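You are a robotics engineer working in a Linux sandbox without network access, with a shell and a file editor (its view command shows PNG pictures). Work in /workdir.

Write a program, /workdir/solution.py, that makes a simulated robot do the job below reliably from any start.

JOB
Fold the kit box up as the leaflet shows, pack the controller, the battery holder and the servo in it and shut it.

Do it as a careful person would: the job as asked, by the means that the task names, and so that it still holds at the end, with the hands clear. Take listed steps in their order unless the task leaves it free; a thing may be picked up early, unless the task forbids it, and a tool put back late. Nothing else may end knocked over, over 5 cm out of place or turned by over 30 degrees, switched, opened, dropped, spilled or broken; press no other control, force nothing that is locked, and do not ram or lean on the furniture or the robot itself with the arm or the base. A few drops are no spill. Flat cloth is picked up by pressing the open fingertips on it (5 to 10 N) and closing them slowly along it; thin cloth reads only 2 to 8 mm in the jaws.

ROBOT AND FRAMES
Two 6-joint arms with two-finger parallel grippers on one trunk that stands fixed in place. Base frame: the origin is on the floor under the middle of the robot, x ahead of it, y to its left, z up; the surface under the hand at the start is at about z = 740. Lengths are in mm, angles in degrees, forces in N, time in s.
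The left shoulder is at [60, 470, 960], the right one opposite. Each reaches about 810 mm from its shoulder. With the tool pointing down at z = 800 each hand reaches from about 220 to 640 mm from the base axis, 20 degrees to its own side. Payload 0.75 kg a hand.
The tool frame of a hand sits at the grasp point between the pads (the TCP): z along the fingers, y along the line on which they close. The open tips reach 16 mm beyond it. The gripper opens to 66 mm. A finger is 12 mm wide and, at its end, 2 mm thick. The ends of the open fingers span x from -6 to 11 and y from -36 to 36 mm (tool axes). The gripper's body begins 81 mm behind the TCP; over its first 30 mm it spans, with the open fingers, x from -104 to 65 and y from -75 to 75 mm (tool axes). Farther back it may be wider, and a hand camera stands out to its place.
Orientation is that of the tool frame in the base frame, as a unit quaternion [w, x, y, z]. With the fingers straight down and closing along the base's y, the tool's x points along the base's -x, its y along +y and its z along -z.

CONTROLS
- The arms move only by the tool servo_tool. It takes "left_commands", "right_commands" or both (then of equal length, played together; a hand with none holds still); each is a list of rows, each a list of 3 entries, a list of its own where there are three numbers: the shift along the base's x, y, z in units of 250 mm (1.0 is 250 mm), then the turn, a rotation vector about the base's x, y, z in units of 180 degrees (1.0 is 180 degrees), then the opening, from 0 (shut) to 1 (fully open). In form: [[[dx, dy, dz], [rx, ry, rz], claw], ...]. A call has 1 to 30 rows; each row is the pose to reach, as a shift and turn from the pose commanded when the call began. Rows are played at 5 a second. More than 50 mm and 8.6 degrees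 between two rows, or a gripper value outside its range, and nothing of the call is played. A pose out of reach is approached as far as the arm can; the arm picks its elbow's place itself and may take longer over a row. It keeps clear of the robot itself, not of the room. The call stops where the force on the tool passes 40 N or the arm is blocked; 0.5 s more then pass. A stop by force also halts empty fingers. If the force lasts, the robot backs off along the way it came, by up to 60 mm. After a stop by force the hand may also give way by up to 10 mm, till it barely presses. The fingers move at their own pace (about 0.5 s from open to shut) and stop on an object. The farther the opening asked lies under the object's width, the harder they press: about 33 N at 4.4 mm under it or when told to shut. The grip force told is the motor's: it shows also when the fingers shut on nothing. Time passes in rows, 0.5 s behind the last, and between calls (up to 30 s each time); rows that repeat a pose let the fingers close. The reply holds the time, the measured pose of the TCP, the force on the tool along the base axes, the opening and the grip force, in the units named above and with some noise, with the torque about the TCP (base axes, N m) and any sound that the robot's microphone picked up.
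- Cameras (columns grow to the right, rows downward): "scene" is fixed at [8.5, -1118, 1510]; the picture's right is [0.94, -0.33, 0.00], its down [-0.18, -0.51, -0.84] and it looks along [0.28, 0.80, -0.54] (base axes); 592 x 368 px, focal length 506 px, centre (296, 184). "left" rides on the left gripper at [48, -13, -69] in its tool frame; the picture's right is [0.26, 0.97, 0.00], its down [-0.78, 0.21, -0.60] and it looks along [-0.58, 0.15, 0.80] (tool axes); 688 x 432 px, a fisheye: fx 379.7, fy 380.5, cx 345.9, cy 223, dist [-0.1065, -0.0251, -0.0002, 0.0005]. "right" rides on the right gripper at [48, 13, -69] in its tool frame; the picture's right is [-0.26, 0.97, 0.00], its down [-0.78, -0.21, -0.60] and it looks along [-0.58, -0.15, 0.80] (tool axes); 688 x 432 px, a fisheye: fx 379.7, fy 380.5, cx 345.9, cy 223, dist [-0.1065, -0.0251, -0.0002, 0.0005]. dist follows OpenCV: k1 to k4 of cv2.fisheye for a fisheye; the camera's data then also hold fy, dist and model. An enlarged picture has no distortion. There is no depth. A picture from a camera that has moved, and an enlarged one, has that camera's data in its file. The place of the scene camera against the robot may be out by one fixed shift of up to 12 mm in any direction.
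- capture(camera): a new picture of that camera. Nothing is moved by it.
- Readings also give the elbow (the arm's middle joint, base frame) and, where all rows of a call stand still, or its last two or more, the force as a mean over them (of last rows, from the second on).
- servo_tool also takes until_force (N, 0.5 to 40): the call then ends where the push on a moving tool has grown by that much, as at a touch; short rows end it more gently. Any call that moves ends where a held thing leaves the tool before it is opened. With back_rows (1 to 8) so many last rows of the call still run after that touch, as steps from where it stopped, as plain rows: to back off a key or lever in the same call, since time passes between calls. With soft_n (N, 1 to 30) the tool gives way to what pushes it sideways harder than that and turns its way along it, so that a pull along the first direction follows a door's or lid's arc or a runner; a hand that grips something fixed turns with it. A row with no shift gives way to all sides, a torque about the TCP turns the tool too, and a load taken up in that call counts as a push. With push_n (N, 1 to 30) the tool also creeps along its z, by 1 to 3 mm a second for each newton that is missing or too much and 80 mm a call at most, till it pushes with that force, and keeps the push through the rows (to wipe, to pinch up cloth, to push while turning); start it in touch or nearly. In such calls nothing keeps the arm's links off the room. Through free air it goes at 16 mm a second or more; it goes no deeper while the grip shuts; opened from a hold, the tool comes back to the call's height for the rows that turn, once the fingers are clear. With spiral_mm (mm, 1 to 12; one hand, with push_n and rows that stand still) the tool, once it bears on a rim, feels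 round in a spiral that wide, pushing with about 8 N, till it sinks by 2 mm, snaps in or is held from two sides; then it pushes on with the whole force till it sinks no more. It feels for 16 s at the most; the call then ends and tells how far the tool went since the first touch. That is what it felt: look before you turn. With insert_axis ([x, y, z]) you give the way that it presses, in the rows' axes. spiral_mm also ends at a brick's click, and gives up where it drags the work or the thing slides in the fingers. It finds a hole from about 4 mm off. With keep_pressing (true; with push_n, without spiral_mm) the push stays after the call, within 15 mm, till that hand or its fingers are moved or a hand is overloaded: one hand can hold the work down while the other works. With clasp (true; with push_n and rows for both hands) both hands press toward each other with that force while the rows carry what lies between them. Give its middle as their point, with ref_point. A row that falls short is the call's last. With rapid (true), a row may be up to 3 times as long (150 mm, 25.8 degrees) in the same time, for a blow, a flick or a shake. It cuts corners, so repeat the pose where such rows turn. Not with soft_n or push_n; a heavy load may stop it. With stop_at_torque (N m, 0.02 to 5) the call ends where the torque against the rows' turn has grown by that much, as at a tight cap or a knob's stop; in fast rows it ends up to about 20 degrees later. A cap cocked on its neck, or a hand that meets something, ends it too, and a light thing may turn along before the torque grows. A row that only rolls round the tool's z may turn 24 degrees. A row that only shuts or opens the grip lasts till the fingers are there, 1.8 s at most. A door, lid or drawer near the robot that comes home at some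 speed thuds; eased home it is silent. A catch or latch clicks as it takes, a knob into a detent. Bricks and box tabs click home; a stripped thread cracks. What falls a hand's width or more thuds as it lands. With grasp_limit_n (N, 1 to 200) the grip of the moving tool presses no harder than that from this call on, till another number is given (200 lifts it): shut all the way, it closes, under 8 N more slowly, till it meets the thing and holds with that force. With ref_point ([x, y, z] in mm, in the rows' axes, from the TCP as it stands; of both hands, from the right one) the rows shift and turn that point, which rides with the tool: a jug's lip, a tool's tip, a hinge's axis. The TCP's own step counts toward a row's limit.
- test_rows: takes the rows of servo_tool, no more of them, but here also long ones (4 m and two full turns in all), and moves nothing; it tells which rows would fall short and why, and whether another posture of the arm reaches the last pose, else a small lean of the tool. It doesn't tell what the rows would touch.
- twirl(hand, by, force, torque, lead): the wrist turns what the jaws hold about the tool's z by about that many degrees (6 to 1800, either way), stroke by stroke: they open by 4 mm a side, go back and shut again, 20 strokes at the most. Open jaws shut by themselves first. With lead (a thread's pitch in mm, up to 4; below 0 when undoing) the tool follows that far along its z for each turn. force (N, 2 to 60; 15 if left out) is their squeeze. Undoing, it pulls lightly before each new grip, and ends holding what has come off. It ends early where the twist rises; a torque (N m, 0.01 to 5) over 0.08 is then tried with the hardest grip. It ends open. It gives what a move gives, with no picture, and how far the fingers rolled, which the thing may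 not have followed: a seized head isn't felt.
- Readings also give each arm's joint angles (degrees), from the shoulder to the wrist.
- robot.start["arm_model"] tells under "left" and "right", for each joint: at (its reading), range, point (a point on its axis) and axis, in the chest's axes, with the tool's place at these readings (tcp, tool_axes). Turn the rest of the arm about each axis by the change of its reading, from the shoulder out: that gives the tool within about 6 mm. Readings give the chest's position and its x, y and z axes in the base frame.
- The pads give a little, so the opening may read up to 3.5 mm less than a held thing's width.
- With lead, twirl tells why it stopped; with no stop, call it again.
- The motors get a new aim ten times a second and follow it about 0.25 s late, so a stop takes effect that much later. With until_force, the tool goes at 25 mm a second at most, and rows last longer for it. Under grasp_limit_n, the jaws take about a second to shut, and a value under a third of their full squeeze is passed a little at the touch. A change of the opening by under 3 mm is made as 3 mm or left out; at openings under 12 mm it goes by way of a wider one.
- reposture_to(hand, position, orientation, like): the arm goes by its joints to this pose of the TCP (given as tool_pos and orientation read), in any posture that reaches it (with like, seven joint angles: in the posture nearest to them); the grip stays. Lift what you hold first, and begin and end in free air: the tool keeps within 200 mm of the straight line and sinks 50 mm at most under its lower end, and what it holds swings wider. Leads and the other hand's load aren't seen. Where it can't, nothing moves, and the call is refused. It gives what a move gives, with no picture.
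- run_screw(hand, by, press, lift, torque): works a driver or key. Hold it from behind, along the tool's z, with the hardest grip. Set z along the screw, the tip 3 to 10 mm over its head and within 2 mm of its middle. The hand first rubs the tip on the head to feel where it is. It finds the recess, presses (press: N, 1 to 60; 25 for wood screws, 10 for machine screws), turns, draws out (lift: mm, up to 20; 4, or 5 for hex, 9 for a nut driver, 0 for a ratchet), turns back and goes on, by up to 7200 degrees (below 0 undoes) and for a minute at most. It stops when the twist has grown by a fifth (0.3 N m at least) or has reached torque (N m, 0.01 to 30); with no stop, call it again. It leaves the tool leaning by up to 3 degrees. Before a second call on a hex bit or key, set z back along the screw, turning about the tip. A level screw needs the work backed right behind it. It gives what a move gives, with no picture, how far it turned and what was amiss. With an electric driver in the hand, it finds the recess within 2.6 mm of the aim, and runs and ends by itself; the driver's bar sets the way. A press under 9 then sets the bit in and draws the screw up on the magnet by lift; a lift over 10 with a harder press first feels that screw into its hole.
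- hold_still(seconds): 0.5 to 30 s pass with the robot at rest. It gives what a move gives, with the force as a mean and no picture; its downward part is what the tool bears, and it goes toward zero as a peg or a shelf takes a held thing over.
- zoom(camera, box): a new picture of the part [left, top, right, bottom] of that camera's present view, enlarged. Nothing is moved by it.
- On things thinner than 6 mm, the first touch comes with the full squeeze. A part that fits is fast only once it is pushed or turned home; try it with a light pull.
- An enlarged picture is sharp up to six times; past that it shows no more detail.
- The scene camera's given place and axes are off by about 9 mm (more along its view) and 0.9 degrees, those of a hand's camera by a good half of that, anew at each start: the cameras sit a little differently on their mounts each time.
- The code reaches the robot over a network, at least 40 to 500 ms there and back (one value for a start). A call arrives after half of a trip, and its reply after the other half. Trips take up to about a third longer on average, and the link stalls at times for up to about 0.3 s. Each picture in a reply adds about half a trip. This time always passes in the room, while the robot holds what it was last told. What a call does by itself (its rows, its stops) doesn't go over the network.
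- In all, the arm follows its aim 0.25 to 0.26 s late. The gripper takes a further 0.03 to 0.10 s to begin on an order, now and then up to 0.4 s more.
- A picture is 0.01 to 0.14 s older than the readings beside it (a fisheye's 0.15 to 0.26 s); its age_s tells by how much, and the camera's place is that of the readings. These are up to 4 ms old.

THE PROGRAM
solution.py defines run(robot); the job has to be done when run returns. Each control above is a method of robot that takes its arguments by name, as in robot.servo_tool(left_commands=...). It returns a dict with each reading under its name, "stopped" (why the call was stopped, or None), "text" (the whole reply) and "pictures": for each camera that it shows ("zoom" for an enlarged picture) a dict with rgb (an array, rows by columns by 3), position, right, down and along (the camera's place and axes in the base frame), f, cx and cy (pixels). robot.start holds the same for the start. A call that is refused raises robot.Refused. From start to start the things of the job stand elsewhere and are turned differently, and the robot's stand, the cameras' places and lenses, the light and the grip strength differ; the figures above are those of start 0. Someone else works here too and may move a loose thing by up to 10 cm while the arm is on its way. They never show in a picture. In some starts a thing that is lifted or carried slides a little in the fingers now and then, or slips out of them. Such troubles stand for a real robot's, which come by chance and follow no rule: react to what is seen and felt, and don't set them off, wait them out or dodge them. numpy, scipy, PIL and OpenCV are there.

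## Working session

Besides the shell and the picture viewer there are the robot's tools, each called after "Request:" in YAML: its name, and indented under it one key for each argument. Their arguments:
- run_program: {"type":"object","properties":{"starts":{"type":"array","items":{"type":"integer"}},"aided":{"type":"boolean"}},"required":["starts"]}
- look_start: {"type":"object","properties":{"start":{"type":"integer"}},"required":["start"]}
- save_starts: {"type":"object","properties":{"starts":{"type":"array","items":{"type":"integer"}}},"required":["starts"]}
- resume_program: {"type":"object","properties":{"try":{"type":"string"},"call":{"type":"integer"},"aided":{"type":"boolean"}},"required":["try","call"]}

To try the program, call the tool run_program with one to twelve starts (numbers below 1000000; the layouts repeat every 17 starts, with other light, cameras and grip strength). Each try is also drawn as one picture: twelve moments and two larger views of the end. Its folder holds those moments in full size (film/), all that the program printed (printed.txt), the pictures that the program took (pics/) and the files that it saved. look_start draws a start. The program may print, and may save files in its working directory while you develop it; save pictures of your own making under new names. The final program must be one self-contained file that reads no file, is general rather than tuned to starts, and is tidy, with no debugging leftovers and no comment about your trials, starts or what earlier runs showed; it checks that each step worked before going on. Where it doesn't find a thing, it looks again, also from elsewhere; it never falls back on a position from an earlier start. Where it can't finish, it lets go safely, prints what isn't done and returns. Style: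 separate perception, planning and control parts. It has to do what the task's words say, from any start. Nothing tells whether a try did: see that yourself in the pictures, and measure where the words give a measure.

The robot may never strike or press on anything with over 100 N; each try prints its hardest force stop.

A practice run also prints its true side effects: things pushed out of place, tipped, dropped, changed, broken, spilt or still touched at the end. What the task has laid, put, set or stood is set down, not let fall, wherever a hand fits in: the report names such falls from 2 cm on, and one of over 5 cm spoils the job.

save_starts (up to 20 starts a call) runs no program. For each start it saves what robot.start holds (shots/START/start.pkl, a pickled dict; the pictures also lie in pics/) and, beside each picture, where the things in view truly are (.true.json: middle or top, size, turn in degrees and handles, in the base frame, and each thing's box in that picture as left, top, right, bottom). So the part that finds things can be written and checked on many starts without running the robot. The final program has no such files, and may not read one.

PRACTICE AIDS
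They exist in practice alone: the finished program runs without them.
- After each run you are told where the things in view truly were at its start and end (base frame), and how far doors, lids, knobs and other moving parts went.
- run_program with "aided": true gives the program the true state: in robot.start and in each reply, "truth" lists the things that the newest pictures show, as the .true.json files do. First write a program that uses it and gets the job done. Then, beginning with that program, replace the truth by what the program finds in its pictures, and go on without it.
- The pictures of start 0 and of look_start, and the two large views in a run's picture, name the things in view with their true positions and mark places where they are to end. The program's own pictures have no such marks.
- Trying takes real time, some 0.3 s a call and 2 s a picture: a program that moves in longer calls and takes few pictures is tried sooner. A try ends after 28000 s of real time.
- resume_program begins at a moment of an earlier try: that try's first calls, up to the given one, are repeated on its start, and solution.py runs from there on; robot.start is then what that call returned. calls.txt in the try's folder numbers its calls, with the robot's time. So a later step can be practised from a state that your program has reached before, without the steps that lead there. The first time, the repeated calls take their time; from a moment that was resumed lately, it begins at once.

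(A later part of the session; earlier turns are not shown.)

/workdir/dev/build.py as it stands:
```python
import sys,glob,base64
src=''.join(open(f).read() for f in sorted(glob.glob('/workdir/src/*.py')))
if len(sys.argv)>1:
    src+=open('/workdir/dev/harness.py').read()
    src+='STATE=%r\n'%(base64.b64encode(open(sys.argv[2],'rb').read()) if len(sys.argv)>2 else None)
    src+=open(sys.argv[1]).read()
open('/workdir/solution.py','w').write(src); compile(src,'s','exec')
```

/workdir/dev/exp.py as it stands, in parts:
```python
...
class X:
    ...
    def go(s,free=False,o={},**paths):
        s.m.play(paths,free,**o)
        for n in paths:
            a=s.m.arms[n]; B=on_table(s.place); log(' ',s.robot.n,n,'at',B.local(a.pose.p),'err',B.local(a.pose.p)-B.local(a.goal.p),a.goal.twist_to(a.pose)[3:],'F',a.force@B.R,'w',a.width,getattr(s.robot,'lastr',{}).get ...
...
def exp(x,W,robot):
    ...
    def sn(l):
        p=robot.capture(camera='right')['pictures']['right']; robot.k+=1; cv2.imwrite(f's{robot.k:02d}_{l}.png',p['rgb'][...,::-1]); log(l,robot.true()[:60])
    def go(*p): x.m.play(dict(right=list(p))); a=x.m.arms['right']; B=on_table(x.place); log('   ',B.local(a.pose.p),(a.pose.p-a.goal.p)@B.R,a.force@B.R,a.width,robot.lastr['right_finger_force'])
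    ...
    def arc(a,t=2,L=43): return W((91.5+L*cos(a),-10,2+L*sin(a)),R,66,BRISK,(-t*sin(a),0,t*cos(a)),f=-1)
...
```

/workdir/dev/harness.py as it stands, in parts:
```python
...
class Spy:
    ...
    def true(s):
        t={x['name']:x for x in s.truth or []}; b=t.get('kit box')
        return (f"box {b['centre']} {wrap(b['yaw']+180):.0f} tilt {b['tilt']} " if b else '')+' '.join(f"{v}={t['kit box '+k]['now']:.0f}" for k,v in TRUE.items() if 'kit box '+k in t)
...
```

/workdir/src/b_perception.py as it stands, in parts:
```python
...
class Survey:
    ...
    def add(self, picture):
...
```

```bash
cd /workdir && cat dev/exp.py | sed -n 34,60p; cat dev/id4.py dev/cal2.py dev/core.py dev/mont.py dev/vis0.py dev/top1.py; cat runs/021*/log.txt; ls runs/021*
```

```text
def exp(x,W,robot):
    s=1; V=-99
    def P(u,z,roll,g,F=0,v=SLOW,o=None): 
        w=W((s*u,V,z),about_y(s*roll)@attitude(90,0,0),g,v,(0,0,-F),f=s); return w if o is None else w._replace(opening=o)
    def sn(l):
        p=robot.capture(camera='right')['pictures']['right']; robot.k+=1; cv2.imwrite(f's{robot.k:02d}_{l}.png',p['rgb'][...,::-1]); log(l,robot.true()[:60])
    def go(*p): x.m.play(dict(right=list(p))); a=x.m.arms['right']; B=on_table(x.place); log('   ',B.local(a.pose.p),(a.pose.p-a.goal.p)@B.R,a.force@B.R,a.width,robot.lastr['right_finger_force'])
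    N=4; RL=attitude(-90,-10,30)
    x.go(True,right=[P(88,40,1.5,60,0,FAST),P(88,22,1.5,60)],left=[W((20,70,30),RL,0)])
    x.go(True,right=[P(88,12,1.5,60)],left=[W((20,70,15),RL,0,SLOW)])
    x.go(right=[P(88,1,1.5,60),P(88,0,1.5,60,N),P(88,0,1.5,60,N)]+[P(88,0,1.5,60,N,o=41)]*3); sn('close')
    x.go(left=[W((20,70,3),RL,0,SLOW),W((20,70,2),RL,0,SLOW,(0,0,-9))])
    go(P(94.7,0,0,45,3,o=41),P(94.7,1,-22,45,3,BRISK,o=41),P(94.7,2,-45,45,3,BRISK,o=41)); sn('roll')
    robot.hold_still(seconds=20)
    go(P(94.7,2,-45,45,0,o=48),P(88,12,-45,45,0,o=48),P(88,14,-30,64,0)); sn('off')
    robot.save('a',x)
    R=attitude(90,25,-15)
    def arc(a,t=2,L=43): return W((91.5+L*cos(a),-10,2+L*sin(a)),R,66,BRISK,(-t*sin(a),0,t*cos(a)),f=-1)
    go(W((150,-10,25),attitude(90,0,-15),66,BRISK,f=-1),W((148,-10,4),R,66,BRISK,f=-1),arc(3,0)); sn('under')
    lo=15
    for top in(60,90,120,140,160,175):
        go(*[arc(a) for a in np.linspace(lo,top,7)]); sn('top')
        lo=top/2-15; go(*[arc(a,0) for a in np.linspace(top,lo,7)]); sn('back')
    go(*[arc(a) for a in np.linspace(lo,top,7)],arc(178,6)); sn('top'); robot.hold_still(seconds=20)
    go(*[arc(a,0) for a in np.linspace(top,lo,7)]); sn('back'); robot.hold_still(seconds=20); sn('later')
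from core import *
from cal2 import grav
runs=['015_start14','015_start48']
S=[]
for run in runs:
  D=pickle.load(open(f'../runs/{run}/rec.pkl','rb'))
  for n,s in SIDES.items():
    E=[d for d in D if d['n']==n]; E=[d for k,d in enumerate(E) if k==0 or not np.allclose(d['cmd'][0],E[k-1]['cmd'][0])]; S.append((n,s,E))
for st in(14,31):
  D=pickle.load(open(f'/workdir/runs/010_start{st}/id.pkl','rb'))
  for n,s in SIDES.items(): S.append((n,s,[d for d in D if d['n']==n and d['tag']!='touch']))
for n,s,E in S:
    T=Trailing(s); last=None
    for d in E:
        d['J']=jacobian(s,d['q']); d['B']=np.linalg.inv(d['J']); d['y']=wrap(d['q']-inverse(s,Pose(*d['cmd']))); g=grav(n,d['q'])
        d['H']=np.hstack([T.model(d['q'],d['sense'])[:,:18],np.diag(g)[:,1:],-np.diag(g*d['sense'])[:,1:3]]); d['dq']=np.abs(d['q']-last) if last is not None else np.ones(6)*30; last=d['q']; d['fast']=d['dq'].sum()>60
def ev(p,show=False):
    p=np.exp(p); out=[]
    for n,s,E in S:
        x=np.r_[0,0,6,0,0,0,.17,1.0,.5,.15,.3,.25,np.zeros(6),.1,.1,0,0,0,0,0]; P=np.diag(np.r_[3,3,6,[.2]*3,p[10],p[11],p[12],[p[13]]*3,[p[14]]*6,p[15],p[15],[p[16]]*3,p[17],p[17]]**2)
        for k,d in enumerate(E):
            P[12:18,12:18]+=np.diag(d['dq']*np.r_[[p[5]]*3,[p[6]]*3]**2); P[:3,:3]+=np.eye(3)*(p[7]**2*d['dq'].sum()+p[8]**2)
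            H=d['H']; R=(d['B']@np.diag([p[0]**2]*3+[p[1]**2]*3)@d['B'].T+np.diag(np.r_[p[2],p[3],p[3],[p[4]]*3]**2))*(p[9] if d['fast'] else 1)
            e=d['y']-H@x; K=P@H.T@np.linalg.inv(H@P@H.T+R); x=x+K@e; P=P-K@H@P
            if k>8: out.append((*(d['J']@e),d['fast']))
        if show: print(x)
    return np.array(out)
p0=np.log([.5,.3,.05,.05,.1,.01,.02,.05,.1,2,.05,.15,.15,.1,.15,.04,.3,.01])
def cost(p): o=ev(p); return np.mean(np.linalg.norm(o[o[:,6]==0,:3],axis=1))+.002*np.sum((p-p0)**2)
from scipy.optimize import minimize
o=ev(p0); print(o[o[:,6]==0].std(0),o[o[:,6]==1].std(0))
r=minimize(cost,p0,method='L-BFGS-B',options=dict(maxiter=25)); o=ev(r.x,True); print(np.exp(r.x).round(3).tolist(),o[o[:,6]==0].std(0),o[o[:,6]==1].std(0))
from vis0 import *
np.set_printoptions(precision=2,suppress=True,linewidth=200,floatmode='fixed')
def frames(h,q):
    s=SIDE[h]; A=[];P=[]; p=np.array([60,-470.*s,960]); A.append([0,0,s]);P.append(p)
    R=Rz(s*q[0]); A.append(R[:,1]);P.append(p); R=R@Ry(q[1]); p=p+R@[60,0,300]; A.append(R[:,1]);P.append(p)
    R=R@Ry(q[2]); p=p+R@[0,0,300]; A.append(s*R[:,2]);P.append(p); R=R@Rz(s*q[3]); A.append(R[:,1]);P.append(p); R=R@Ry(q[4]); A.append(s*R[:,2]);P.append(p); R=R@Rz(s*q[5])
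    return np.array(A),np.array(P),p+R@[0,0,199.7],R
def grav(h,q):
    A,P,t,R=frames(h,q); ms=[(1,.8,(P[1]+P[2]*2)/3),(2,.8,P[2]+(P[3]-P[2])*.35),(3,.32,P[2]+(P[3]-P[2])*.85),(4,.4,P[3]+R[:,2]*45),(5,.7,P[3]+R@[-15,0,110])]
    return np.array([sum(A[j]@np.cross((c-P[j])/1000,[0,0,-9.81*m]) for k,m,c in ms if k>=j) for j in range(6)])
if __name__=='__main__':
  for st in (14,10):
    L=pickle.load(open(f'/tmp/cal{st}.pkl','rb'))
    for h in('right','left'):
        E=[e for e in L['log'] if e['h']==h and e['res']<.4]
        D=[]
        for e in E:
            r=e['r']; tp=np.array(r[h+'_tool_pos']); TR=quatR(r[h+'_orientation']); p,R=campose(e['pic'])
            q=np.delete(r[h+'_joint angles'],2); e['fkerr']=np.r_[fk(h,q)[0]-tp,Rot.from_matrix(fk(h,q)[1]@TR.T).as_rotvec(degrees=True)]
            D.append((ik(h,tp,TR),TR.T@(p-tp),TR.T@R,p+e['x'][:3],Rot.from_rotvec(e['x'][3:],degrees=True).as_matrix()@R,grav(h,q)))
        print(st,h,len(E),'fk',np.mean([e['fkerr'] for e in E],0),np.std([e['fkerr'] for e in E],0),'cam',np.mean([d[1] for d in D],0),np.std([d[1] for d in D],0))
        for name,n in(('off',12),('+flex',17),('+play',20),('+base',25)):
            def f(x):
                x=np.r_[x,np.zeros(30)]; o=[]
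                for q,cp,cR,p,R,g in D:
                    dq=x[:6]+np.r_[0,x[12:17]]*g+np.r_[0,0,0,x[17:20]]*np.tanh(g/.03)
                    t,T=fk(h,q+dq); B=Rot.from_rotvec([x[23],x[24],0],degrees=True).as_matrix(); s0=np.array([60,-470*SIDE[h],960])
                    o.append(np.r_[B@(t+T@(cp+x[6:9])-s0)+s0+x[20:23]-p,3*Rot.from_matrix(B@T@Rot.from_rotvec(x[9:12],degrees=True).as_matrix()@cR@R.T).as_rotvec(degrees=True)])
                return np.r_[np.ravel(o),x[:n]*.1]
            r=least_squares(f,np.zeros(n),loss='soft_l1'); res=r.fun[:-n].reshape(-1,6)
            print('  ',name,res.std(0),r.x)
        if st==14:
          for e in E[:12]:
            qc=ik(h,*e['cmd']); print(np.delete(e['r0'][h+'_joint angles'],2)-qc,np.delete(e['r'][h+'_joint angles'],2)-qc,e['r'][h+'_force'])
import glob,pickle,sys,types
for f in sorted(glob.glob('/workdir/src/*.py')): exec(compile(open(f).read(),f,'exec'))
sys.modules['kit']=sys.modules[__name__]
np.set_printoptions(precision=2,suppress=True,linewidth=200,floatmode='fixed')
import os; os.system("rm -f /tmp/a.png")
import sys,cv2,numpy as np
cols=int(sys.argv[1]); sc=float(sys.argv[2]); ims=[cv2.imread(f) for f in sys.argv[3:]]
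h=max(i.shape[0] for i in ims); w=max(i.shape[1] for i in ims); o=[]
for i,f in zip(ims,sys.argv[3:]):
    c=np.zeros((h,w,3),np.uint8); c[:i.shape[0],:i.shape[1]]=i
    c=cv2.resize(c,None,fx=sc,fy=sc,interpolation=cv2.INTER_AREA if sc<1 else cv2.INTER_CUBIC)
    cv2.putText(c,f.split('/')[-1][:-4],(3,14),0,0.5,(0,255,255),1); o.append(c)
while len(o)%cols: o.append(o[0]*0)
cv2.imwrite('/tmp/a.png',np.vstack([np.hstack(o[i:i+cols]) for i in range(0,len(o),cols)]))
import sys; sys.path.insert(0,'/workdir/dev')
from lib0 import *
from scipy.optimize import least_squares
from scipy.ndimage import map_coordinates
def project(pic,Pc):
    if pic.get('model')=='fisheye':
        r=np.hypot(Pc[...,0],Pc[...,1])+1e-9; t=np.arctan2(r,Pc[...,2]); k=pic['dist']; t=np.minimum(t,1.3); t2=t*t
        d=t*(1+t2*(k[0]+t2*(k[1]+t2*(k[2]+t2*k[3]))))/r
        return np.stack([pic['cx']+pic['f']*d*Pc[...,0],pic['cy']+pic['fy']*d*Pc[...,1]],-1)
    return np.stack([pic['cx']+pic['f']*Pc[...,0]/Pc[...,2],pic['cy']+pic['f']*Pc[...,1]/Pc[...,2]],-1)
def campose(pic): return np.array(pic['position'],float),np.stack([pic['right'],pic['down'],pic['along']],1)
HALF=[(0,195.4),(33,195.4),(35,198.2),(65,198.2),(67,195.4),(85.5,195.4),(88.5,138.5),(92.5,138.5),(92.5,100),(94.7,100),(94.7,144.5),(130,144.5),(140,125),(140,84.5),(142.3,84.5),(142.3,-84.5),(140,-84.5),(140,-122.5),(130,-142),(94.7,-142),(94.7,-100),(91,-100),(91,-139),(87,-139),(87,-145),(96,-147),(103.5,-152),(114,-164),(129,-192),(129,-278.5),(87,-295),(87,-302.5),(81.5,-302.5),(70,-344),(0,-344)]
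OUT=np.array(HALF+[(-u,v) for u,v in HALF[-2:0:-1]])
def samples(step=5):
    P=[];N=[]
    for a,b in zip(OUT,np.roll(OUT,-1,0)):
        L=np.linalg.norm(b-a)
        if L<9 or abs(a[1])==100 or abs(b[1])==100: continue
        t=(b-a)/L
        for s in np.linspace(3,L-3,max(1,int(L/step))): P.append([*(a+t*s),0]); N.append([-t[1],t[0],0])
    return np.array(P),np.array(N)
def whiteness(rgb): return rgb[...,1].astype('f')
def fit_cam(pic,p,R,c,th,verbose=False):
    P,N=samples(); P=P@Rz(th).T+c; N=N@Rz(th).T
    g=cv2.GaussianBlur(whiteness(pic['rgb']),(0,0),0.7); rgb=pic['rgb'].astype('f'); red=cv2.GaussianBlur(rgb[...,0]-rgb[...,1],(0,0),1)
    x=np.zeros(6)
    def pr(x,P): return project(pic,(P-p-x[:3])@(Rot.from_rotvec(x[3:],degrees=True).as_matrix()@R))
    for w in (35,25,16,10,5,4):
        q=pr(x,P); n=pr(x,P+np.cross(N,[0,0,1]))-q; n=np.stack([n[:,1],-n[:,0]],1); n/=np.linalg.norm(n,axis=1)[:,None]; n*=np.sign(((pr(x,P+N)-q)*n).sum(1))[:,None]
        s=np.arange(-w-5,w+5.1,.5); Q=q[:,None]+s[None,:,None]*n[:,None]
        G=map_coordinates(g,[Q[...,1],Q[...,0]],order=1,cval=np.nan); Rd=map_coordinates(red,[Q[...,1],Q[...,0]],order=1,cval=0)
        D=np.nan_to_num(G[:,8:-12]-G[:,12:-8]); i=(D*(Rd[:,20:]>25)).argmax(1).clip(1,D.shape[1]-2); k=np.arange(len(P))
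        a,b,cc=D[k,i-1],D[k,i],D[k,i+1]; ok=(b>30)&(Rd[k,i+20]>25)&(b>=a)&(b>=cc)
        m=q+n*(s[i+10]+.25*(a-cc)/(a-2*b+cc-1e-6))[:,None]
        f=lambda x: np.r_[((pr(x,P[ok])-m[ok])*n[ok]).sum(1),x[:3]/30*w/4,x[3:]/10]
        r=least_squares(f,x,loss='cauchy',f_scale=w/6); x=r.x
    cov=np.linalg.inv(r.jac.T@r.jac)
    return x,ok.sum(),np.median(abs(r.fun[:-6])),np.sqrt(np.diag(cov)),(P[ok],m[ok],n[ok]),pr(x,P),pr(0*x,P)
from vis0 import *
o=[]
Y,X=np.meshgrid(np.arange(800,-700,-4.),np.arange(900,50,-4.)); P=np.stack([X,Y,0*X+741],-1)
for s in range(17):
    st=pickle.load(open(f'/workdir/shots/{s}/start.pkl','rb')); out=np.zeros(P.shape,np.uint8)
    for c in('left','right','scene'):
        pic=st['pictures'][c]; p,R=campose(pic); q=project(pic,(P-p)@R).astype('f'); im=cv2.remap(pic['rgb'][...,::-1],q[...,0],q[...,1],cv2.INTER_LINEAR); m=im.max(2)>(95 if c=='scene' else 60); out[m]=im[m]
    for x in(200,350,500): cv2.line(out,(0,(900-x)//4),(400,(900-x)//4),(0,255,0),1)
    cv2.line(out,(200,0),(200,300),(0,255,0),1); cv2.putText(out,str(s),(3,15),0,.6,(0,255,255),2); o.append(out)
o+=[o[0]*0]*3
cv2.imwrite('/tmp/a.png',np.vstack([np.hstack(o[i:i+4]) for i in range(0,20,4)]))
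  18 right at [ 115.1 -102.7   20.7] err [-2.9 -3.7 -2.2] [-0.4  0.6 -0.3] F [-6.2 -7.5  4.5] w 60.0 0.1
  18 left at [20.2 70.9 33.1] err [0.2 0.9 0.2] [-0.1 -0.1  0.1] F [-17.5   9.2   5.3] w 0.0 25.7
  19 right at [ 115.7 -102.5   10.6] err [-2.3 -3.5 -2.3] [-0.5  0.7 -0.3] F [-6.2 -9.1  5. ] w 60.0 0.0
  19 left at [20.5 70.6 17.6] err [ 0.5  0.6 -0.2] [-0.1 -0.1  0.1] F [-17.6   9.    6.9] w 0.0 25.8
  20 right at [116.3 -99.5   1. ] err [-1.7 -0.5  0.2] [ 0.1  0.1 -0. ] F [-0.3  1.3 14.1] w 44.5 20.2
close box [350.0, -104.0, 742.0] -23 tilt 0 ns=0 fs=-0 nfe=0 ffe=0
  22 left at [20.5 70.6  5.6] err [0.5 0.6 0.7] [-0.  -0.1 -0.1] F [-11.2   5.6  18.8] w 0.0 26.2
    [108.3 -99.3  17. ] [-2.3 -0.3 -2.6] [-0.7 -0.2  7.3] 44.5 20.1
roll box [350.0, -104.0, 742.0] -23 tilt 0 ns=0 fs=43 nfe=0 ffe=0
    [114.6 -97.2  30.4] [-1.1  1.8 -0.8] [-1.  -0.2 -8.8] 64.0 0.0
off box [349.0, -105.0, 741.0] -24 tilt 0 ns=0 fs=23 nfe=1 ffe=0
STATE a call 27
    [105.7 -11.4  19.9] [ 1.2  0.5 -0.4] [11.6 13.4 -6.5] 64.0 0.0
under box [350.0, -105.0, 741.0] -24 tilt 0 ns=0 fs=23 nfe=1 ffe=0
    [ 83.9 -13.1  50.3] [ 0.8 -1.2 -5. ] [ 15.1  16.6 -10.7] 64.5 2.0
top box [349.0, -105.0, 742.0] -24 tilt 0 ns=0 fs=61 nfe=1 ffe=0
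    [104.9 -11.5  30.4] [1.7 0.4 1.2] [-10.2 -13.    5.7] 64.0 0.0
back box [349.0, -105.0, 741.0] -24 tilt 0 ns=0 fs=28 nfe=1 ffe=0
    [ 65.6 -13.5  58. ] [ 4.  -1.6 -3. ] [14.9 16.4 -8.6] 64.5 2.2
top box [349.0, -105.0, 742.0] -24 tilt 0 ns=0 fs=88 nfe=1 ffe=0
    [ 99.9 -12.3  40.7] [ 1.1 -0.5  1.2] [-10.  -11.6   4.5] 64.0 0.0
back box [349.0, -105.0, 742.0] -24 tilt 0 ns=0 fs=43 nfe=1 ffe=0
    [ 45.9 -14.   53. ] [ 5.8 -2.2 -2.3] [14.2 14.  -6.2] 64.5 2.5
top box [349.0, -105.0, 741.0] -24 tilt 0 ns=0 fs=117 nfe=1 ffe=
    [ 92.  -11.8  50. ] [0.1 0.1 1.5] [-11.6 -13.1   3. ] 64.0 0.1
back box [349.0, -105.0, 741.0] -24 tilt 0 ns=0 fs=59 nfe=1 ffe=0
    [ 33.4 -12.9  45.2] [ 4.8 -1.1 -0.4] [8.6 5.9 7.1] 63.8 0.1
top box [349.0, -105.0, 741.0] -24 tilt 0 ns=0 fs=137 nfe=1 ffe=
    [ 86.2 -12.4  54.2] [-0.1 -0.6  1. ] [-11.  -12.3   3.4] 64.0 0.1
back box [349.0, -105.0, 741.0] -24 tilt 0 ns=0 fs=70 nfe=1 ffe=-
    [ 32.8 -10.9  41.3] [11.6  1.   8.5] [ 7.6 -1.4 14.8] 63.8 0.1
top box [349.0, -105.0, 741.0] -24 tilt 0 ns=0 fs=142 nfe=1 ffe=
    [ 80.  -11.9  57.8] [ 0.2 -0.1  0.8] [-10.4 -12.6   3.1] 64.0 0.1
back box [349.0, -105.0, 741.0] -24 tilt 0 ns=0 fs=76 nfe=1 ffe=-
    [32.9 -8.3 36.9] [14.1  3.6 15.1] [ 7.4 -4.8 24.2] 65.2 0.1
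top box [349.0, -105.0, 741.0] -24 tilt 0 ns=0 fs=147 nfe=1 ffe=
    [ 74.6 -12.3  59.9] [ 0.1 -0.5  0.9] [-11.4 -12.6   3.4] 66.0 0.0
back box [349.0, -105.0, 741.0] -24 tilt 0 ns=0 fs=82 nfe=1 ffe=-
    [30.1 -8.5 36.5] [11.5  3.4 16.9] [  2.4 -10.7  30.9] 64.5 0.2
top box [349.0, -105.0, 741.0] -24 tilt 0 ns=0 fs=150 nfe=1 ffe=
    [ 74.2 -11.7  60.3] [-0.3  0.2  1.3] [ -9.5 -12.7   2.9] 66.0 0.0
back box [349.0, -105.0, 741.0] -24 tilt 0 ns=0 fs=97 nfe=1 ffe=-
later box [349.0, -105.0, 741.0] -24 tilt 0 ns=0 fs=96 nfe=1 ffe=-
calls.txt
film
film.png
log.txt
pics
pics.pkl
printed.txt
rec.pkl
s01_close.png
s02_roll.png
s03_off.png
s04_under.png
s05_top.png
s06_back.png
s07_top.png
s08_back.png
s09_top.png
s10_back.png
s11_top.png
s12_back.png
s13_top.png
s14_back.png
s15_top.png
s16_back.png
s17_top.png
s18_back.png
s19_later.png
solution.py
state_a.pkl
```

View /workdir/start0/pics/000_scene.png

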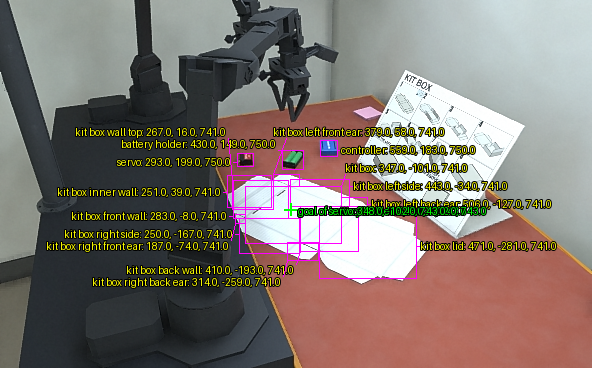

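```bash
cd /workdir && ls shots/0 shots/0/* && python3 -c "
import json,glob
for f in glob.glob('shots/0/**/*scene*.true.json',recursive=True)[:1]:
    d=json.load(open(f))
    for t in (d if isinstance(d,list) else d.get('things',d)): print(t)
"
```

```text
shots/0/start.pkl

shots/0:
pics
start.pkl

shots/0/pics:
000_left.json
000_left.png
000_left.true.json
000_right.json
000_right.png
000_right.true.json
000_scene.json
000_scene.png
000_scene.true.json
{'name': 'kit box', 'centre': [347.0, -101.0, 741.0], 'size': [183.0, 173.0, 3.0], 'yaw': -146.0, 'tilt': 0, 'foot_top_z': [740.0, 743.0], 'box': [245, 186, 341, 243]}
{'name': 'controller', 'centre': [559.0, 183.0, 750.0], 'size': [74.0, 50.0, 20.0], 'yaw': -108.0, 'tilt': 0, 'foot_top_z': [740.0, 760.0], 'box': [320, 140, 337, 156]}
{'name': 'kit box inside', 'top': [348.0, -102.0, 743.0], 'size': [156.0, 136.0], 'yaw': -146.0}
{'name': 'battery holder', 'centre': [430.0, 149.0, 750.0], 'size': [76.0, 40.0, 20.0], 'yaw': 51.0, 'tilt': 0, 'foot_top_z': [740.0, 760.0], 'box': [282, 150, 303, 169]}
{'name': 'servo', 'centre': [293.0, 199.0, 750.0], 'size': [54.0, 45.0, 20.0], 'yaw': 78.0, 'tilt': 0, 'foot_top_z': [740.0, 760.0], 'box': [237, 153, 253, 166]}
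{'name': 'kit box right side', 'centre': [250.0, -167.0, 741.0], 'moves': 'turns', 'axis': [-0.57, 0.82, 0.0], 'pivot': [271.0, -152.0, 741.0], 'now': 0.0, 'shut_open': [90.0, 0.0], 'box': [239, 218, 299, 253]}
{'name': 'kit box back wall', 'centre': [410.0, -193.0, 741.0], 'moves': 'turns', 'axis': [-0.82, -0.57, 0.0], 'pivot': [396.0, -172.0, 741.0], 'now': -0.0, 'shut_open': [90.0, 0.0], 'box': [300, 206, 358, 251]}
{'name': 'kit box front wall', 'centre': [283.0, -8.0, 741.0], 'moves': 'turns', 'axis': [0.82, 0.57, 0.0], 'pivot': [298.0, -29.0, 741.0], 'now': -0.0, 'shut_open': [90.0, 0.0], 'box': [233, 180, 288, 218]}
{'name': 'kit box right back ear', 'centre': [314.0, -259.0, 741.0], 'handles': [[329.0, -275.0, 741.0]], 'moves': 'turns', 'axis': [-0.82, -0.57, 0.0], 'pivot': [297.0, -236.0, 741.0], 'now': 0.0, 'shut_open': [90.0, 0.0], 'box': [287, 242, 318, 260]}
{'name': 'kit box left side', 'centre': [443.0, -34.0, 741.0], 'moves': 'turns', 'axis': [0.57, -0.82, 0.0], 'pivot': [422.0, -49.0, 741.0], 'now': 0.0, 'shut_open': [90.0, 0.0], 'box': [290, 179, 349, 206]}
{'name': 'kit box left front ear', 'centre': [379.0, 58.0, 741.0], 'handles': [[358.0, 71.0, 741.0]], 'moves': 'turns', 'axis': [0.82, 0.57, 0.0], 'pivot': [397.0, 35.0, 741.0], 'now': -0.0, 'shut_open': [90.0, 0.0], 'box': [273, 174, 299, 186]}
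{'name': 'kit box right front ear', 'centre': [187.0, -74.0, 741.0], 'handles': [[177.0, -53.0, 741.0]], 'moves': 'turns', 'axis': [0.82, 0.57, 0.0], 'pivot': [203.0, -99.0, 741.0], 'now': -0.0, 'shut_open': [90.0, 0.0], 'box': [235, 214, 245, 223]}
{'name': 'kit box wall top', 'centre': [267.0, 16.0, 741.0], 'moves': 'turns', 'axis': [0.82, 0.57, 0.0], 'pivot': [269.0, 13.0, 741.0], 'now': -0.0, 'shut_open': [90.0, 0.0], 'box': [232, 180, 273, 209]}
{'name': 'kit box inner wall', 'centre': [251.0, 39.0, 741.0], 'handles': [[241.0, 53.0, 741.0]], 'moves': 'turns', 'axis': [0.82, 0.57, 0.0], 'pivot': [265.0, 18.0, 741.0], 'now': -0.0, 'shut_open': [90.0, 0.0], 'box': [227, 175, 271, 207]}
{'name': 'kit box left back ear', 'centre': [506.0, -127.0, 741.0], 'handles': [[510.0, -150.0, 741.0]], 'moves': 'turns', 'axis': [-0.82, -0.57, 0.0], 'pivot': [491.0, -103.0, 741.0], 'now': 0.0, 'shut_open': [90.0, 0.0], 'box': [341, 197, 367, 213]}
{'name': 'kit box lid', 'centre': [471.0, -281.0, 741.0], 'moves': 'turns', 'axis': [-0.82, -0.57, 0.0], 'pivot': [425.0, -214.0, 741.0], 'now': 0.0, 'shut_open': [90.0, 0.0], 'box': [319, 214, 416, 278]}
```

```bash
cd /workdir && python3 -c "
import json,glob
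seen={}
for f in glob.glob('shots/*/pics/*.true.json'):
    d=json.load(open(f))
    for t in d:
        if t['name'] not in seen: seen[t['name']]=(f,t)
for k,v in seen.items(): print(v)
"; ls pics; ls runs; python3 dev/mont.py 3 0.7 runs/021*/s0[1-5]*.png runs/021*/s19*.png
```

```text
002_start7
003_start7
004_start4
005_start10
005_start14
006_start14
007_start7
008_start14
009_start14
010_start14
010_start31
011_start14
012_start14
013_start14
014_start14
015_start14
015_start48
016_start7
017_start7
018_start7
019_start7
020_start7
021_start7Traceback (most recent call last):
  File "<string>", line 7, in <module>
    if t['name'] not in seen: seen[t['name']]=(f,t)
       ~^^^^^^^^
TypeError: string indices must be integers, not 'str'
```

View /tmp/a.png

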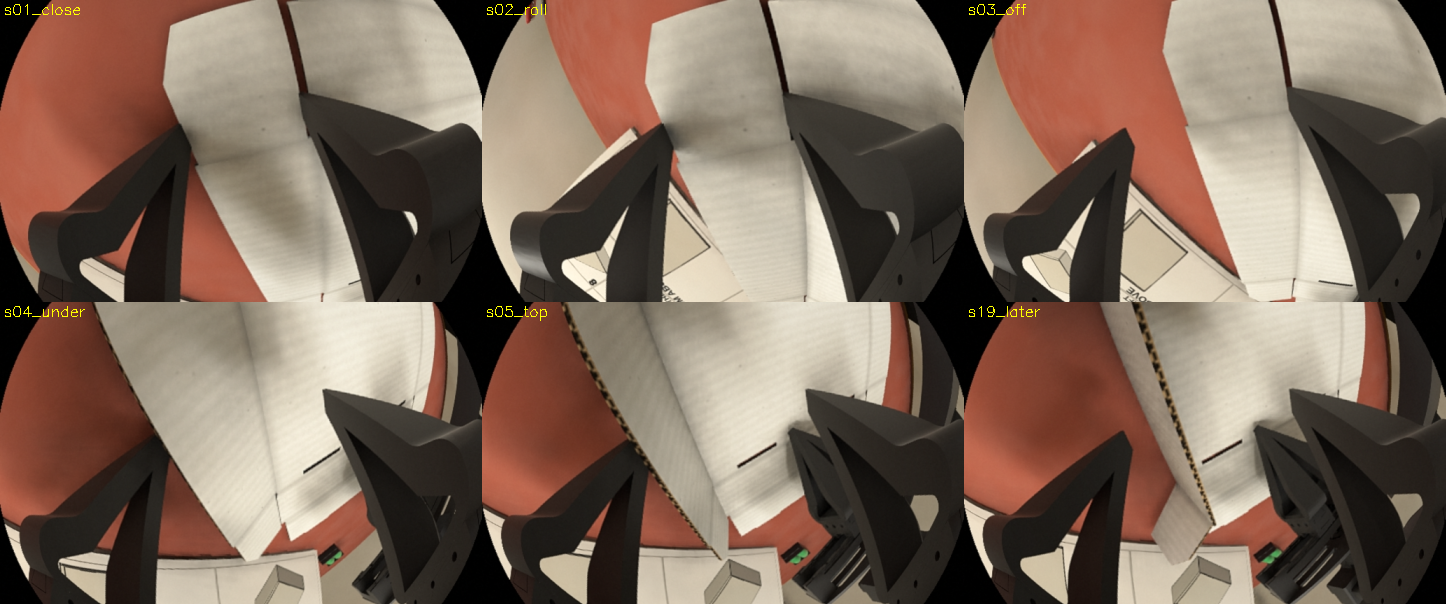

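```bash
cd /workdir && python3 -c "
import json,glob
seen={}
for f in sorted(glob.glob('shots/*/pics/*.true.json')):
    d=json.load(open(f))
    if isinstance(d,dict): d=d['things']
    for t in d:
        if t['name'] not in seen: seen[t['name']]=(f,t)
for k,v in seen.items(): print(v)
d=json.load(open('shots/0/pics/000_scene.true.json')); print({k:v for k,v in d.items() if k!='things'})
"; cat runs/021*/printed.txt; cat runs/021*/calls.txt | head -30; nproc; free -g
```

```text
('shots/0/pics/000_left.true.json', {'name': 'kit box', 'centre': [347.0, -101.0, 741.0], 'size': [183.0, 173.0, 3.0], 'yaw': -146.0, 'tilt': 0, 'foot_top_z': [740.0, 743.0], 'box': [57, -93, 277, 120]})
('shots/0/pics/000_left.true.json', {'name': 'controller', 'centre': [559.0, 183.0, 750.0], 'size': [74.0, 50.0, 20.0], 'yaw': -108.0, 'tilt': 0, 'foot_top_z': [740.0, 760.0], 'box': [305, 173, 375, 230]})
('shots/0/pics/000_left.true.json', {'name': 'kit box inside', 'top': [348.0, -102.0, 743.0], 'size': [156.0, 136.0], 'yaw': -146.0})
('shots/0/pics/000_left.true.json', {'name': 'battery holder', 'centre': [430.0, 149.0, 750.0], 'size': [76.0, 40.0, 20.0], 'yaw': 51.0, 'tilt': 0, 'foot_top_z': [740.0, 760.0], 'box': [306, 71, 377, 145]})
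('shots/0/pics/000_left.true.json', {'name': 'servo', 'centre': [293.0, 199.0, 750.0], 'size': [54.0, 45.0, 20.0], 'yaw': 78.0, 'tilt': 0, 'foot_top_z': [740.0, 760.0], 'box': [396, -15, 458, 42]})
('shots/0/pics/000_left.true.json', {'name': 'kit box right side', 'centre': [250.0, -167.0, 741.0], 'moves': 'turns', 'axis': [-0.57, 0.82, 0.0], 'pivot': [271.0, -152.0, 741.0], 'now': 0.0, 'shut_open': [90.0, 0.0], 'box': [77, -101, 218, 13]})
('shots/0/pics/000_left.true.json', {'name': 'kit box back wall', 'centre': [410.0, -193.0, 741.0], 'moves': 'turns', 'axis': [-0.82, -0.57, 0.0], 'pivot': [396.0, -172.0, 741.0], 'now': -0.0, 'shut_open': [90.0, 0.0], 'box': [43, -36, 177, 133]})
('shots/0/pics/000_left.true.json', {'name': 'kit box front wall', 'centre': [283.0, -8.0, 741.0], 'moves': 'turns', 'axis': [0.82, 0.57, 0.0], 'pivot': [298.0, -29.0, 741.0], 'now': -0.0, 'shut_open': [90.0, 0.0], 'box': [145, -106, 309, 55]})
('shots/0/pics/000_left.true.json', {'name': 'kit box right back ear', 'centre': [314.0, -259.0, 741.0], 'handles': [[329.0, -275.0, 741.0]], 'moves': 'turns', 'axis': [-0.82, -0.57, 0.0], 'pivot': [297.0, -236.0, 741.0], 'now': 0.0, 'shut_open': [90.0, 0.0], 'box': [63, -35, 120, 30]})
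('shots/0/pics/000_left.true.json', {'name': 'kit box left side', 'centre': [443.0, -34.0, 741.0], 'moves': 'turns', 'axis': [0.57, -0.82, 0.0], 'pivot': [422.0, -49.0, 741.0], 'now': 0.0, 'shut_open': [90.0, 0.0], 'box': [132, 34, 264, 126]})
('shots/0/pics/000_left.true.json', {'name': 'kit box left front ear', 'centre': [379.0, 58.0, 741.0], 'handles': [[358.0, 71.0, 741.0]], 'moves': 'turns', 'axis': [0.82, 0.57, 0.0], 'pivot': [397.0, 35.0, 741.0], 'now': -0.0, 'shut_open': [90.0, 0.0], 'box': [240, 18, 308, 74]})
('shots/0/pics/000_left.true.json', {'name': 'kit box right front ear', 'centre': [187.0, -74.0, 741.0], 'handles': [[177.0, -53.0, 741.0]], 'moves': 'turns', 'axis': [0.82, 0.57, 0.0], 'pivot': [203.0, -99.0, 741.0], 'now': -0.0, 'shut_open': [90.0, 0.0], 'box': [169, -113, 255, -64]})
('shots/0/pics/000_left.true.json', {'name': 'kit box wall top', 'centre': [267.0, 16.0, 741.0], 'moves': 'turns', 'axis': [0.82, 0.57, 0.0], 'pivot': [269.0, 13.0, 741.0], 'now': -0.0, 'shut_open': [90.0, 0.0], 'box': [192, -105, 311, 30]})
('shots/0/pics/000_left.true.json', {'name': 'kit box inner wall', 'centre': [251.0, 39.0, 741.0], 'handles': [[241.0, 53.0, 741.0]], 'moves': 'turns', 'axis': [0.82, 0.57, 0.0], 'pivot': [265.0, 18.0, 741.0], 'now': -0.0, 'shut_open': [90.0, 0.0], 'box': [199, -112, 340, 27]})
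('shots/0/pics/000_left.true.json', {'name': 'kit box left back ear', 'centre': [506.0, -127.0, 741.0], 'handles': [[510.0, -150.0, 741.0]], 'moves': 'turns', 'axis': [-0.82, -0.57, 0.0], 'pivot': [491.0, -103.0, 741.0], 'now': 0.0, 'shut_open': [90.0, 0.0], 'box': [109, 91, 157, 137]})
('shots/0/pics/000_left.true.json', {'name': 'kit box lid', 'centre': [471.0, -281.0, 741.0], 'moves': 'turns', 'axis': [-0.82, -0.57, 0.0], 'pivot': [425.0, -214.0, 741.0], 'now': 0.0, 'shut_open': [90.0, 0.0], 'box': [17, -15, 150, 164]})
('shots/10/pics/000_left.true.json', {'name': 'kit box right lid wing', 'centre': [187.0, -169.0, 741.0], 'handles': [[169.0, -176.0, 741.0]], 'moves': 'turns', 'axis': [0.29, 0.96, 0.0], 'pivot': [207.0, -172.0, 741.0], 'now': 0.0, 'shut_open': [90.0, 0.0]})
('shots/15/pics/000_left.true.json', {'name': 'kit box left lid wing', 'centre': [525.0, -361.0, 741.0], 'handles': [[544.0, -364.0, 741.0]], 'moves': 'turns', 'axis': [0.47, -0.88, 0.0], 'pivot': [506.0, -368.0, 741.0], 'now': 0.0, 'shut_open': [90.0, 0.0], 'box': [20, 100, 58, 159]})
('shots/15/pics/000_left.true.json', {'name': 'leaflet', 'centre': [685.0, -209.0, 873.0], 'size': [420.0, 193.0, 265.0], 'yaw': -79.0, 'tilt': 0, 'foot_top_z': [740.0, 1005.0], 'box': [24, 197, 243, 416]})
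('shots/15/pics/000_left.true.json', {'name': 'kit box lid flap', 'centre': [478.0, -499.0, 741.0], 'handles': [[484.0, -511.0, 741.0]], 'moves': 'turns', 'axis': [-0.88, -0.47, 0.0], 'pivot': [468.0, -480.0, 741.0], 'now': 0.0, 'shut_open': [90.0, 0.0], 'box': [-3, 69, 40, 157]})
{'time_s': 0.0}
1 3.8 s servo_tool
2 3.9 s capture
3 4.3 s capture
4 7.5 s servo_tool
5 7.7 s capture
6 8.1 s capture
7 10.4 s servo_tool
8 10.5 s capture
9 11.1 s capture
10 13.3 s servo_tool
11 15.3 s servo_tool
12 17.4 s servo_tool
13 19.4 s servo_tool
14 21.4 s servo_tool
15 23.0 s servo_tool
16 25.1 s servo_tool
17 26.7 s servo_tool
18 29.1 s servo_tool
19 30.5 s servo_tool
20 32.9 s servo_tool
21 33.0 s capture
22 34.3 s servo_tool
23 37.1 s servo_tool
24 37.2 s capture
25 57.8 s hold_still
26 60.5 s servo_tool
27 60.6 s capture
28 64.0 s servo_tool
29 64.1 s capture
30 66.2 s servo_tool
2
               total        used        free      shared  buff/cache   available
Mem:               3           0           3           0           0           3
Swap:              0           0           0
```

View /workdir/dev/ortho4.png

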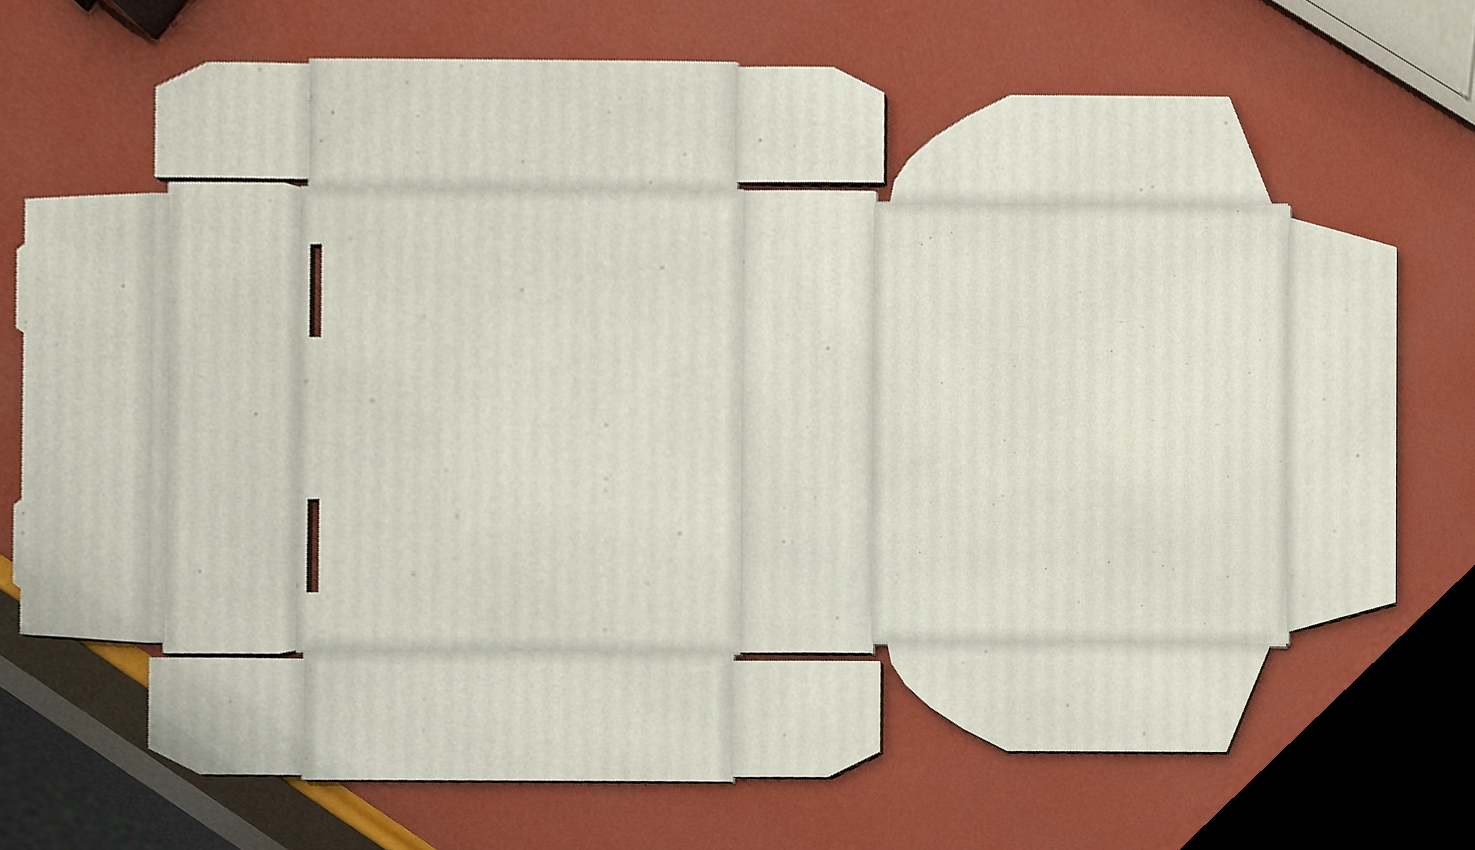

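```bash
cd /workdir/dev && time python3 id4.py 2>&1 | tail -12; python3 top1.py; cat id3.py
```

```text
[0.79 0.69 1.08 0.17 0.20 0.16 0.00] [0.84 0.84 0.94 0.15 0.16 0.18 0.00]
[ 0.77 -0.59  6.50  0.25 -0.32  0.08  0.16  0.37  0.56  0.13  0.15  0.23 -0.02  0.03 -0.04 -0.03 -0.05  0.01  0.13  0.10  0.39  0.06  0.04  0.07 -0.03]
[ 0.50  0.70 12.82 -0.50 -0.29  0.00  0.15  0.56  0.49  0.09  0.23  0.21  0.02  0.08 -0.02 -0.05  0.01  0.05  0.14  0.08  0.24  0.01  0.03  0.06 -0.01]
[ 1.27 -1.01  5.83  0.20 -0.19  0.00  0.14  0.50  0.51  0.12  0.21  0.17  0.00  0.02 -0.03 -0.05 -0.04  0.02  0.13  0.10  0.31  0.07  0.00  0.06 -0.01]
[ 1.14  1.07  9.59 -0.38 -0.20 -0.02  0.17  0.56  0.55  0.14  0.23  0.20  0.05  0.06  0.05 -0.03 -0.06  0.00  0.13  0.09  0.23  0.08 -0.00  0.06 -0.02]
[ 0.93 -0.74  6.10  0.23 -0.28  0.03  0.14  0.46  0.43  0.10  0.17  0.19  0.03  0.03  0.02 -0.08 -0.03 -0.05  0.13  0.09  0.14  0.19  0.02  0.06  0.00]
[ 0.66  1.34 12.83 -0.48 -0.27 -0.08  0.19  0.58  0.41  0.12  0.25  0.22 -0.05  0.02 -0.02 -0.00  0.00  0.01  0.14  0.08  0.30 -0.09 -0.01  0.05  0.01]
[ 1.62 -0.41  5.24  0.19 -0.39  0.02  0.13  0.37  0.57  0.10  0.17  0.19  0.05  0.04  0.07 -0.05 -0.03  0.01  0.12  0.11  0.25  0.11 -0.00  0.07 -0.04]
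[ 0.35 -0.47 10.34 -0.51 -0.23 -0.14  0.17  0.50  0.44  0.09  0.25  0.15 -0.02  0.02  0.02 -0.01  0.03 -0.07  0.12  0.11  0.24 -0.12 -0.01  0.06  0.00]
[0.655, 0.254, 0.054, 0.074, 0.072, 0.004, 0.008, 0.01, 0.046, 1.325, 0.038, 0.847, 0.156, 0.158, 0.086, 0.039, 0.335, 0.082] [0.70 0.63 0.85 0.16 0.18 0.15 0.00] [0.86 0.79 0.78 0.14 0.15 0.17 0.00]
from core import *
import sys
np.set_printoptions(precision=2,suppress=True,linewidth=200)
def Jtcp(s,q):
    P=forward(s,q); J=jacobian(s,q); Jw=J[3:]; Jv=(J[:3]*57.296+np.cross(Jw.T,-P.R@TCP_TO_TIP).T)/1000; return Jv,Jw
def maps(s,q):
    Jv,Jw=Jtcp(s,q); J=np.vstack([Jv,Jw]); m={'pos':np.linalg.pinv(Jv.T),'full':np.linalg.inv(J.T)[:3]}
    for l in(.02,.05,.1): m['damp%g'%l]=(np.linalg.inv(J@J.T+l*l*np.eye(6))@J)[:3]
    return m
if __name__=='__main__':
 for run in sys.argv[1:]:
  D=pickle.load(open(run+'/rec.pkl','rb'))
  for n,s in SIDES.items():
    E=[d for d in D if d['n']==n]; F=np.ravel([d['F'] for d in E]); print(run,n,'T sd',np.std([d['T'] for d in E],0),'F sd',F.std())
    for k in maps(s,E[0]['q']):
        A=np.vstack([np.c_[-maps(s,d['q'])[k]*d['sense'],np.eye(3)] for d in E]); x=np.linalg.lstsq(A,F,rcond=None)[0]; print('  ',k,x,(A@x-F).std().round(2),np.median(abs(A@x-F)).round(2))
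real	0m11.125s
user	0m12.319s
sys	0m0.117s
```

View /tmp/a.png

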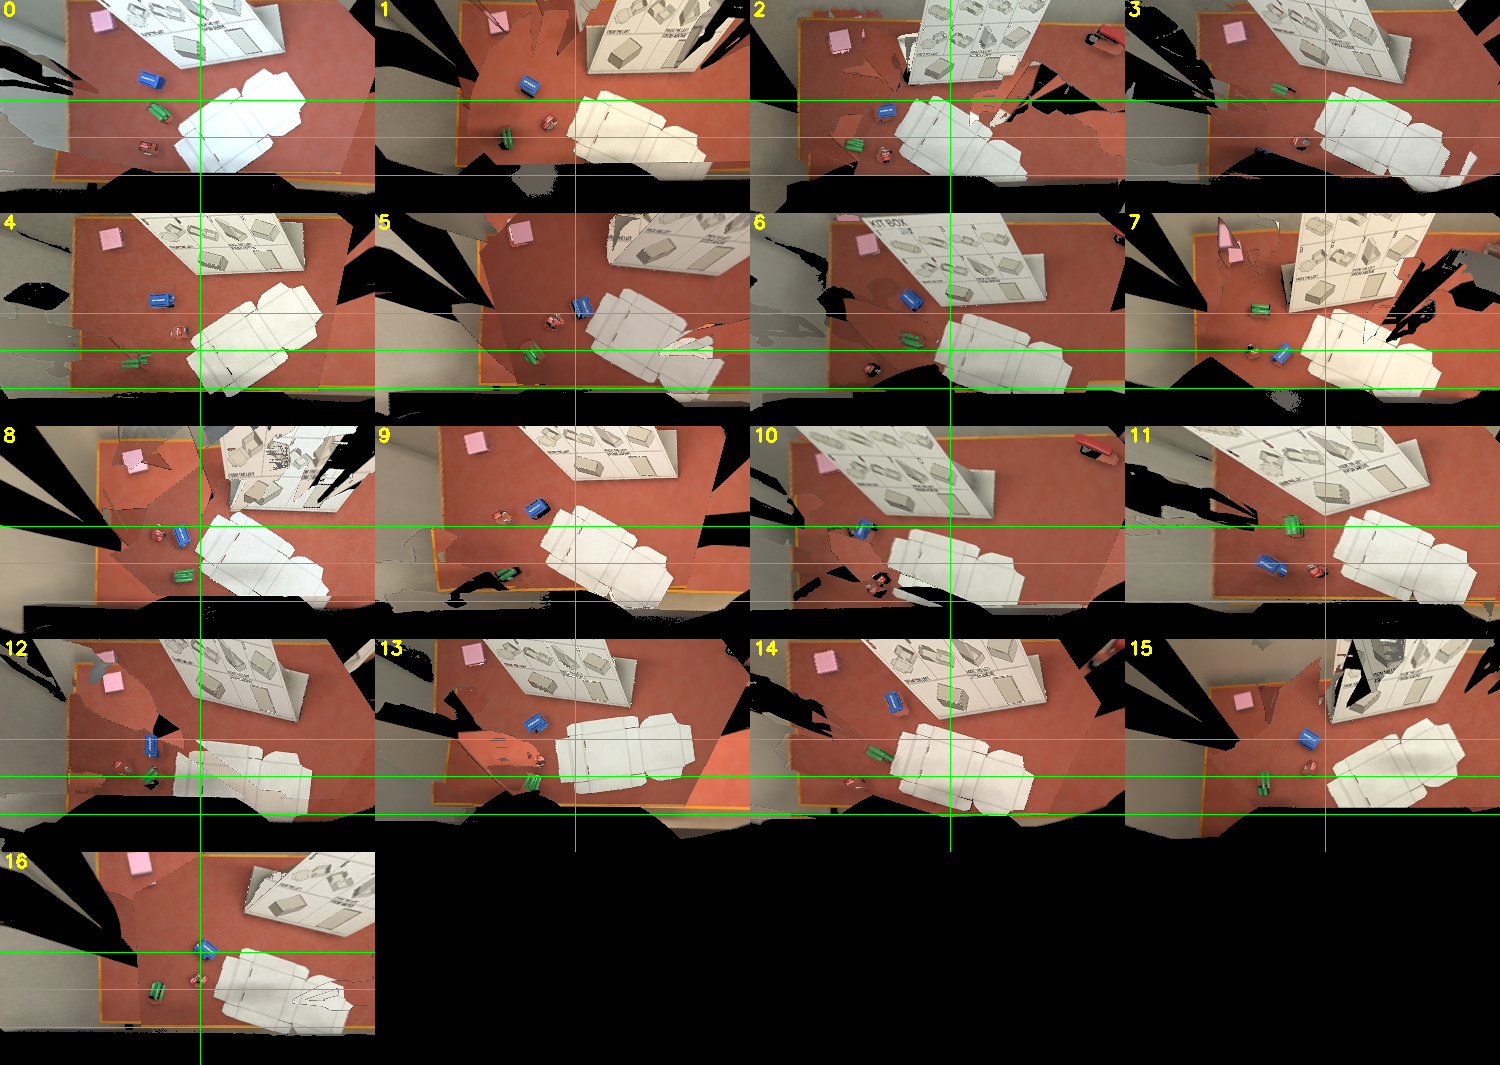

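```bash
cd /workdir && python3 -c "
import pickle,glob
seen=set()
for f in sorted(glob.glob('runs/*/rec.pkl')):
    for d in pickle.load(open(f,'rb')):
        k=(d['stop'] or '')[:14]
        import re; k=re.sub(r'[\d.]+','',d['stop'] or '')[:60]
        if k not in seen: seen.add(k); print(f,'STOP=',d['stop']); print(d['text'][:1500]); print('--')
" | cut -c1-420 | grep -v -E '^(left_|right_|chest)'
```

```text
runs/015_start14/rec.pkl STOP= None
t: 2.8
left joints allow a turn about the tool's z of: [150.0, -190.0]
right joints allow a turn about the tool's z of: [140.0, -200.0]
--
runs/020_start7/rec.pkl STOP= stopped in row 3 (right hand): the held thing left the tool; the commanded pose is now the measured one
t: 45.8
right joints allow a turn about the tool's z of: [200.0, -140.0]
stopped in row 3 (right hand): the held thing left the tool; the commanded pose is now the measured one
--
```

```bash
cd /workdir && python3 - <<'E'
s=open('dev/exp.py').read()
i=s.index("    lo=15")
s=s[:i]+'''    lo=15; top=125
    for hold in(0,1,1,2,4):
        go(*[arc(a) for a in np.linspace(lo,top,7)]); sn('top')
        for _ in range(hold): robot.hold_still(seconds=30)
        sn('held %d'%hold)
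        lo=45; go(*[arc(a,0) for a in np.linspace(top,lo,7)]); sn('back')
    for _ in range(4): robot.hold_still(seconds=30); sn('later')
'''
open('dev/exp.py','w').write(s)
E
python3 dev/build.py dev/exp.py runs/017_start7/state_setup.pkl
```

```text
(no output)
```

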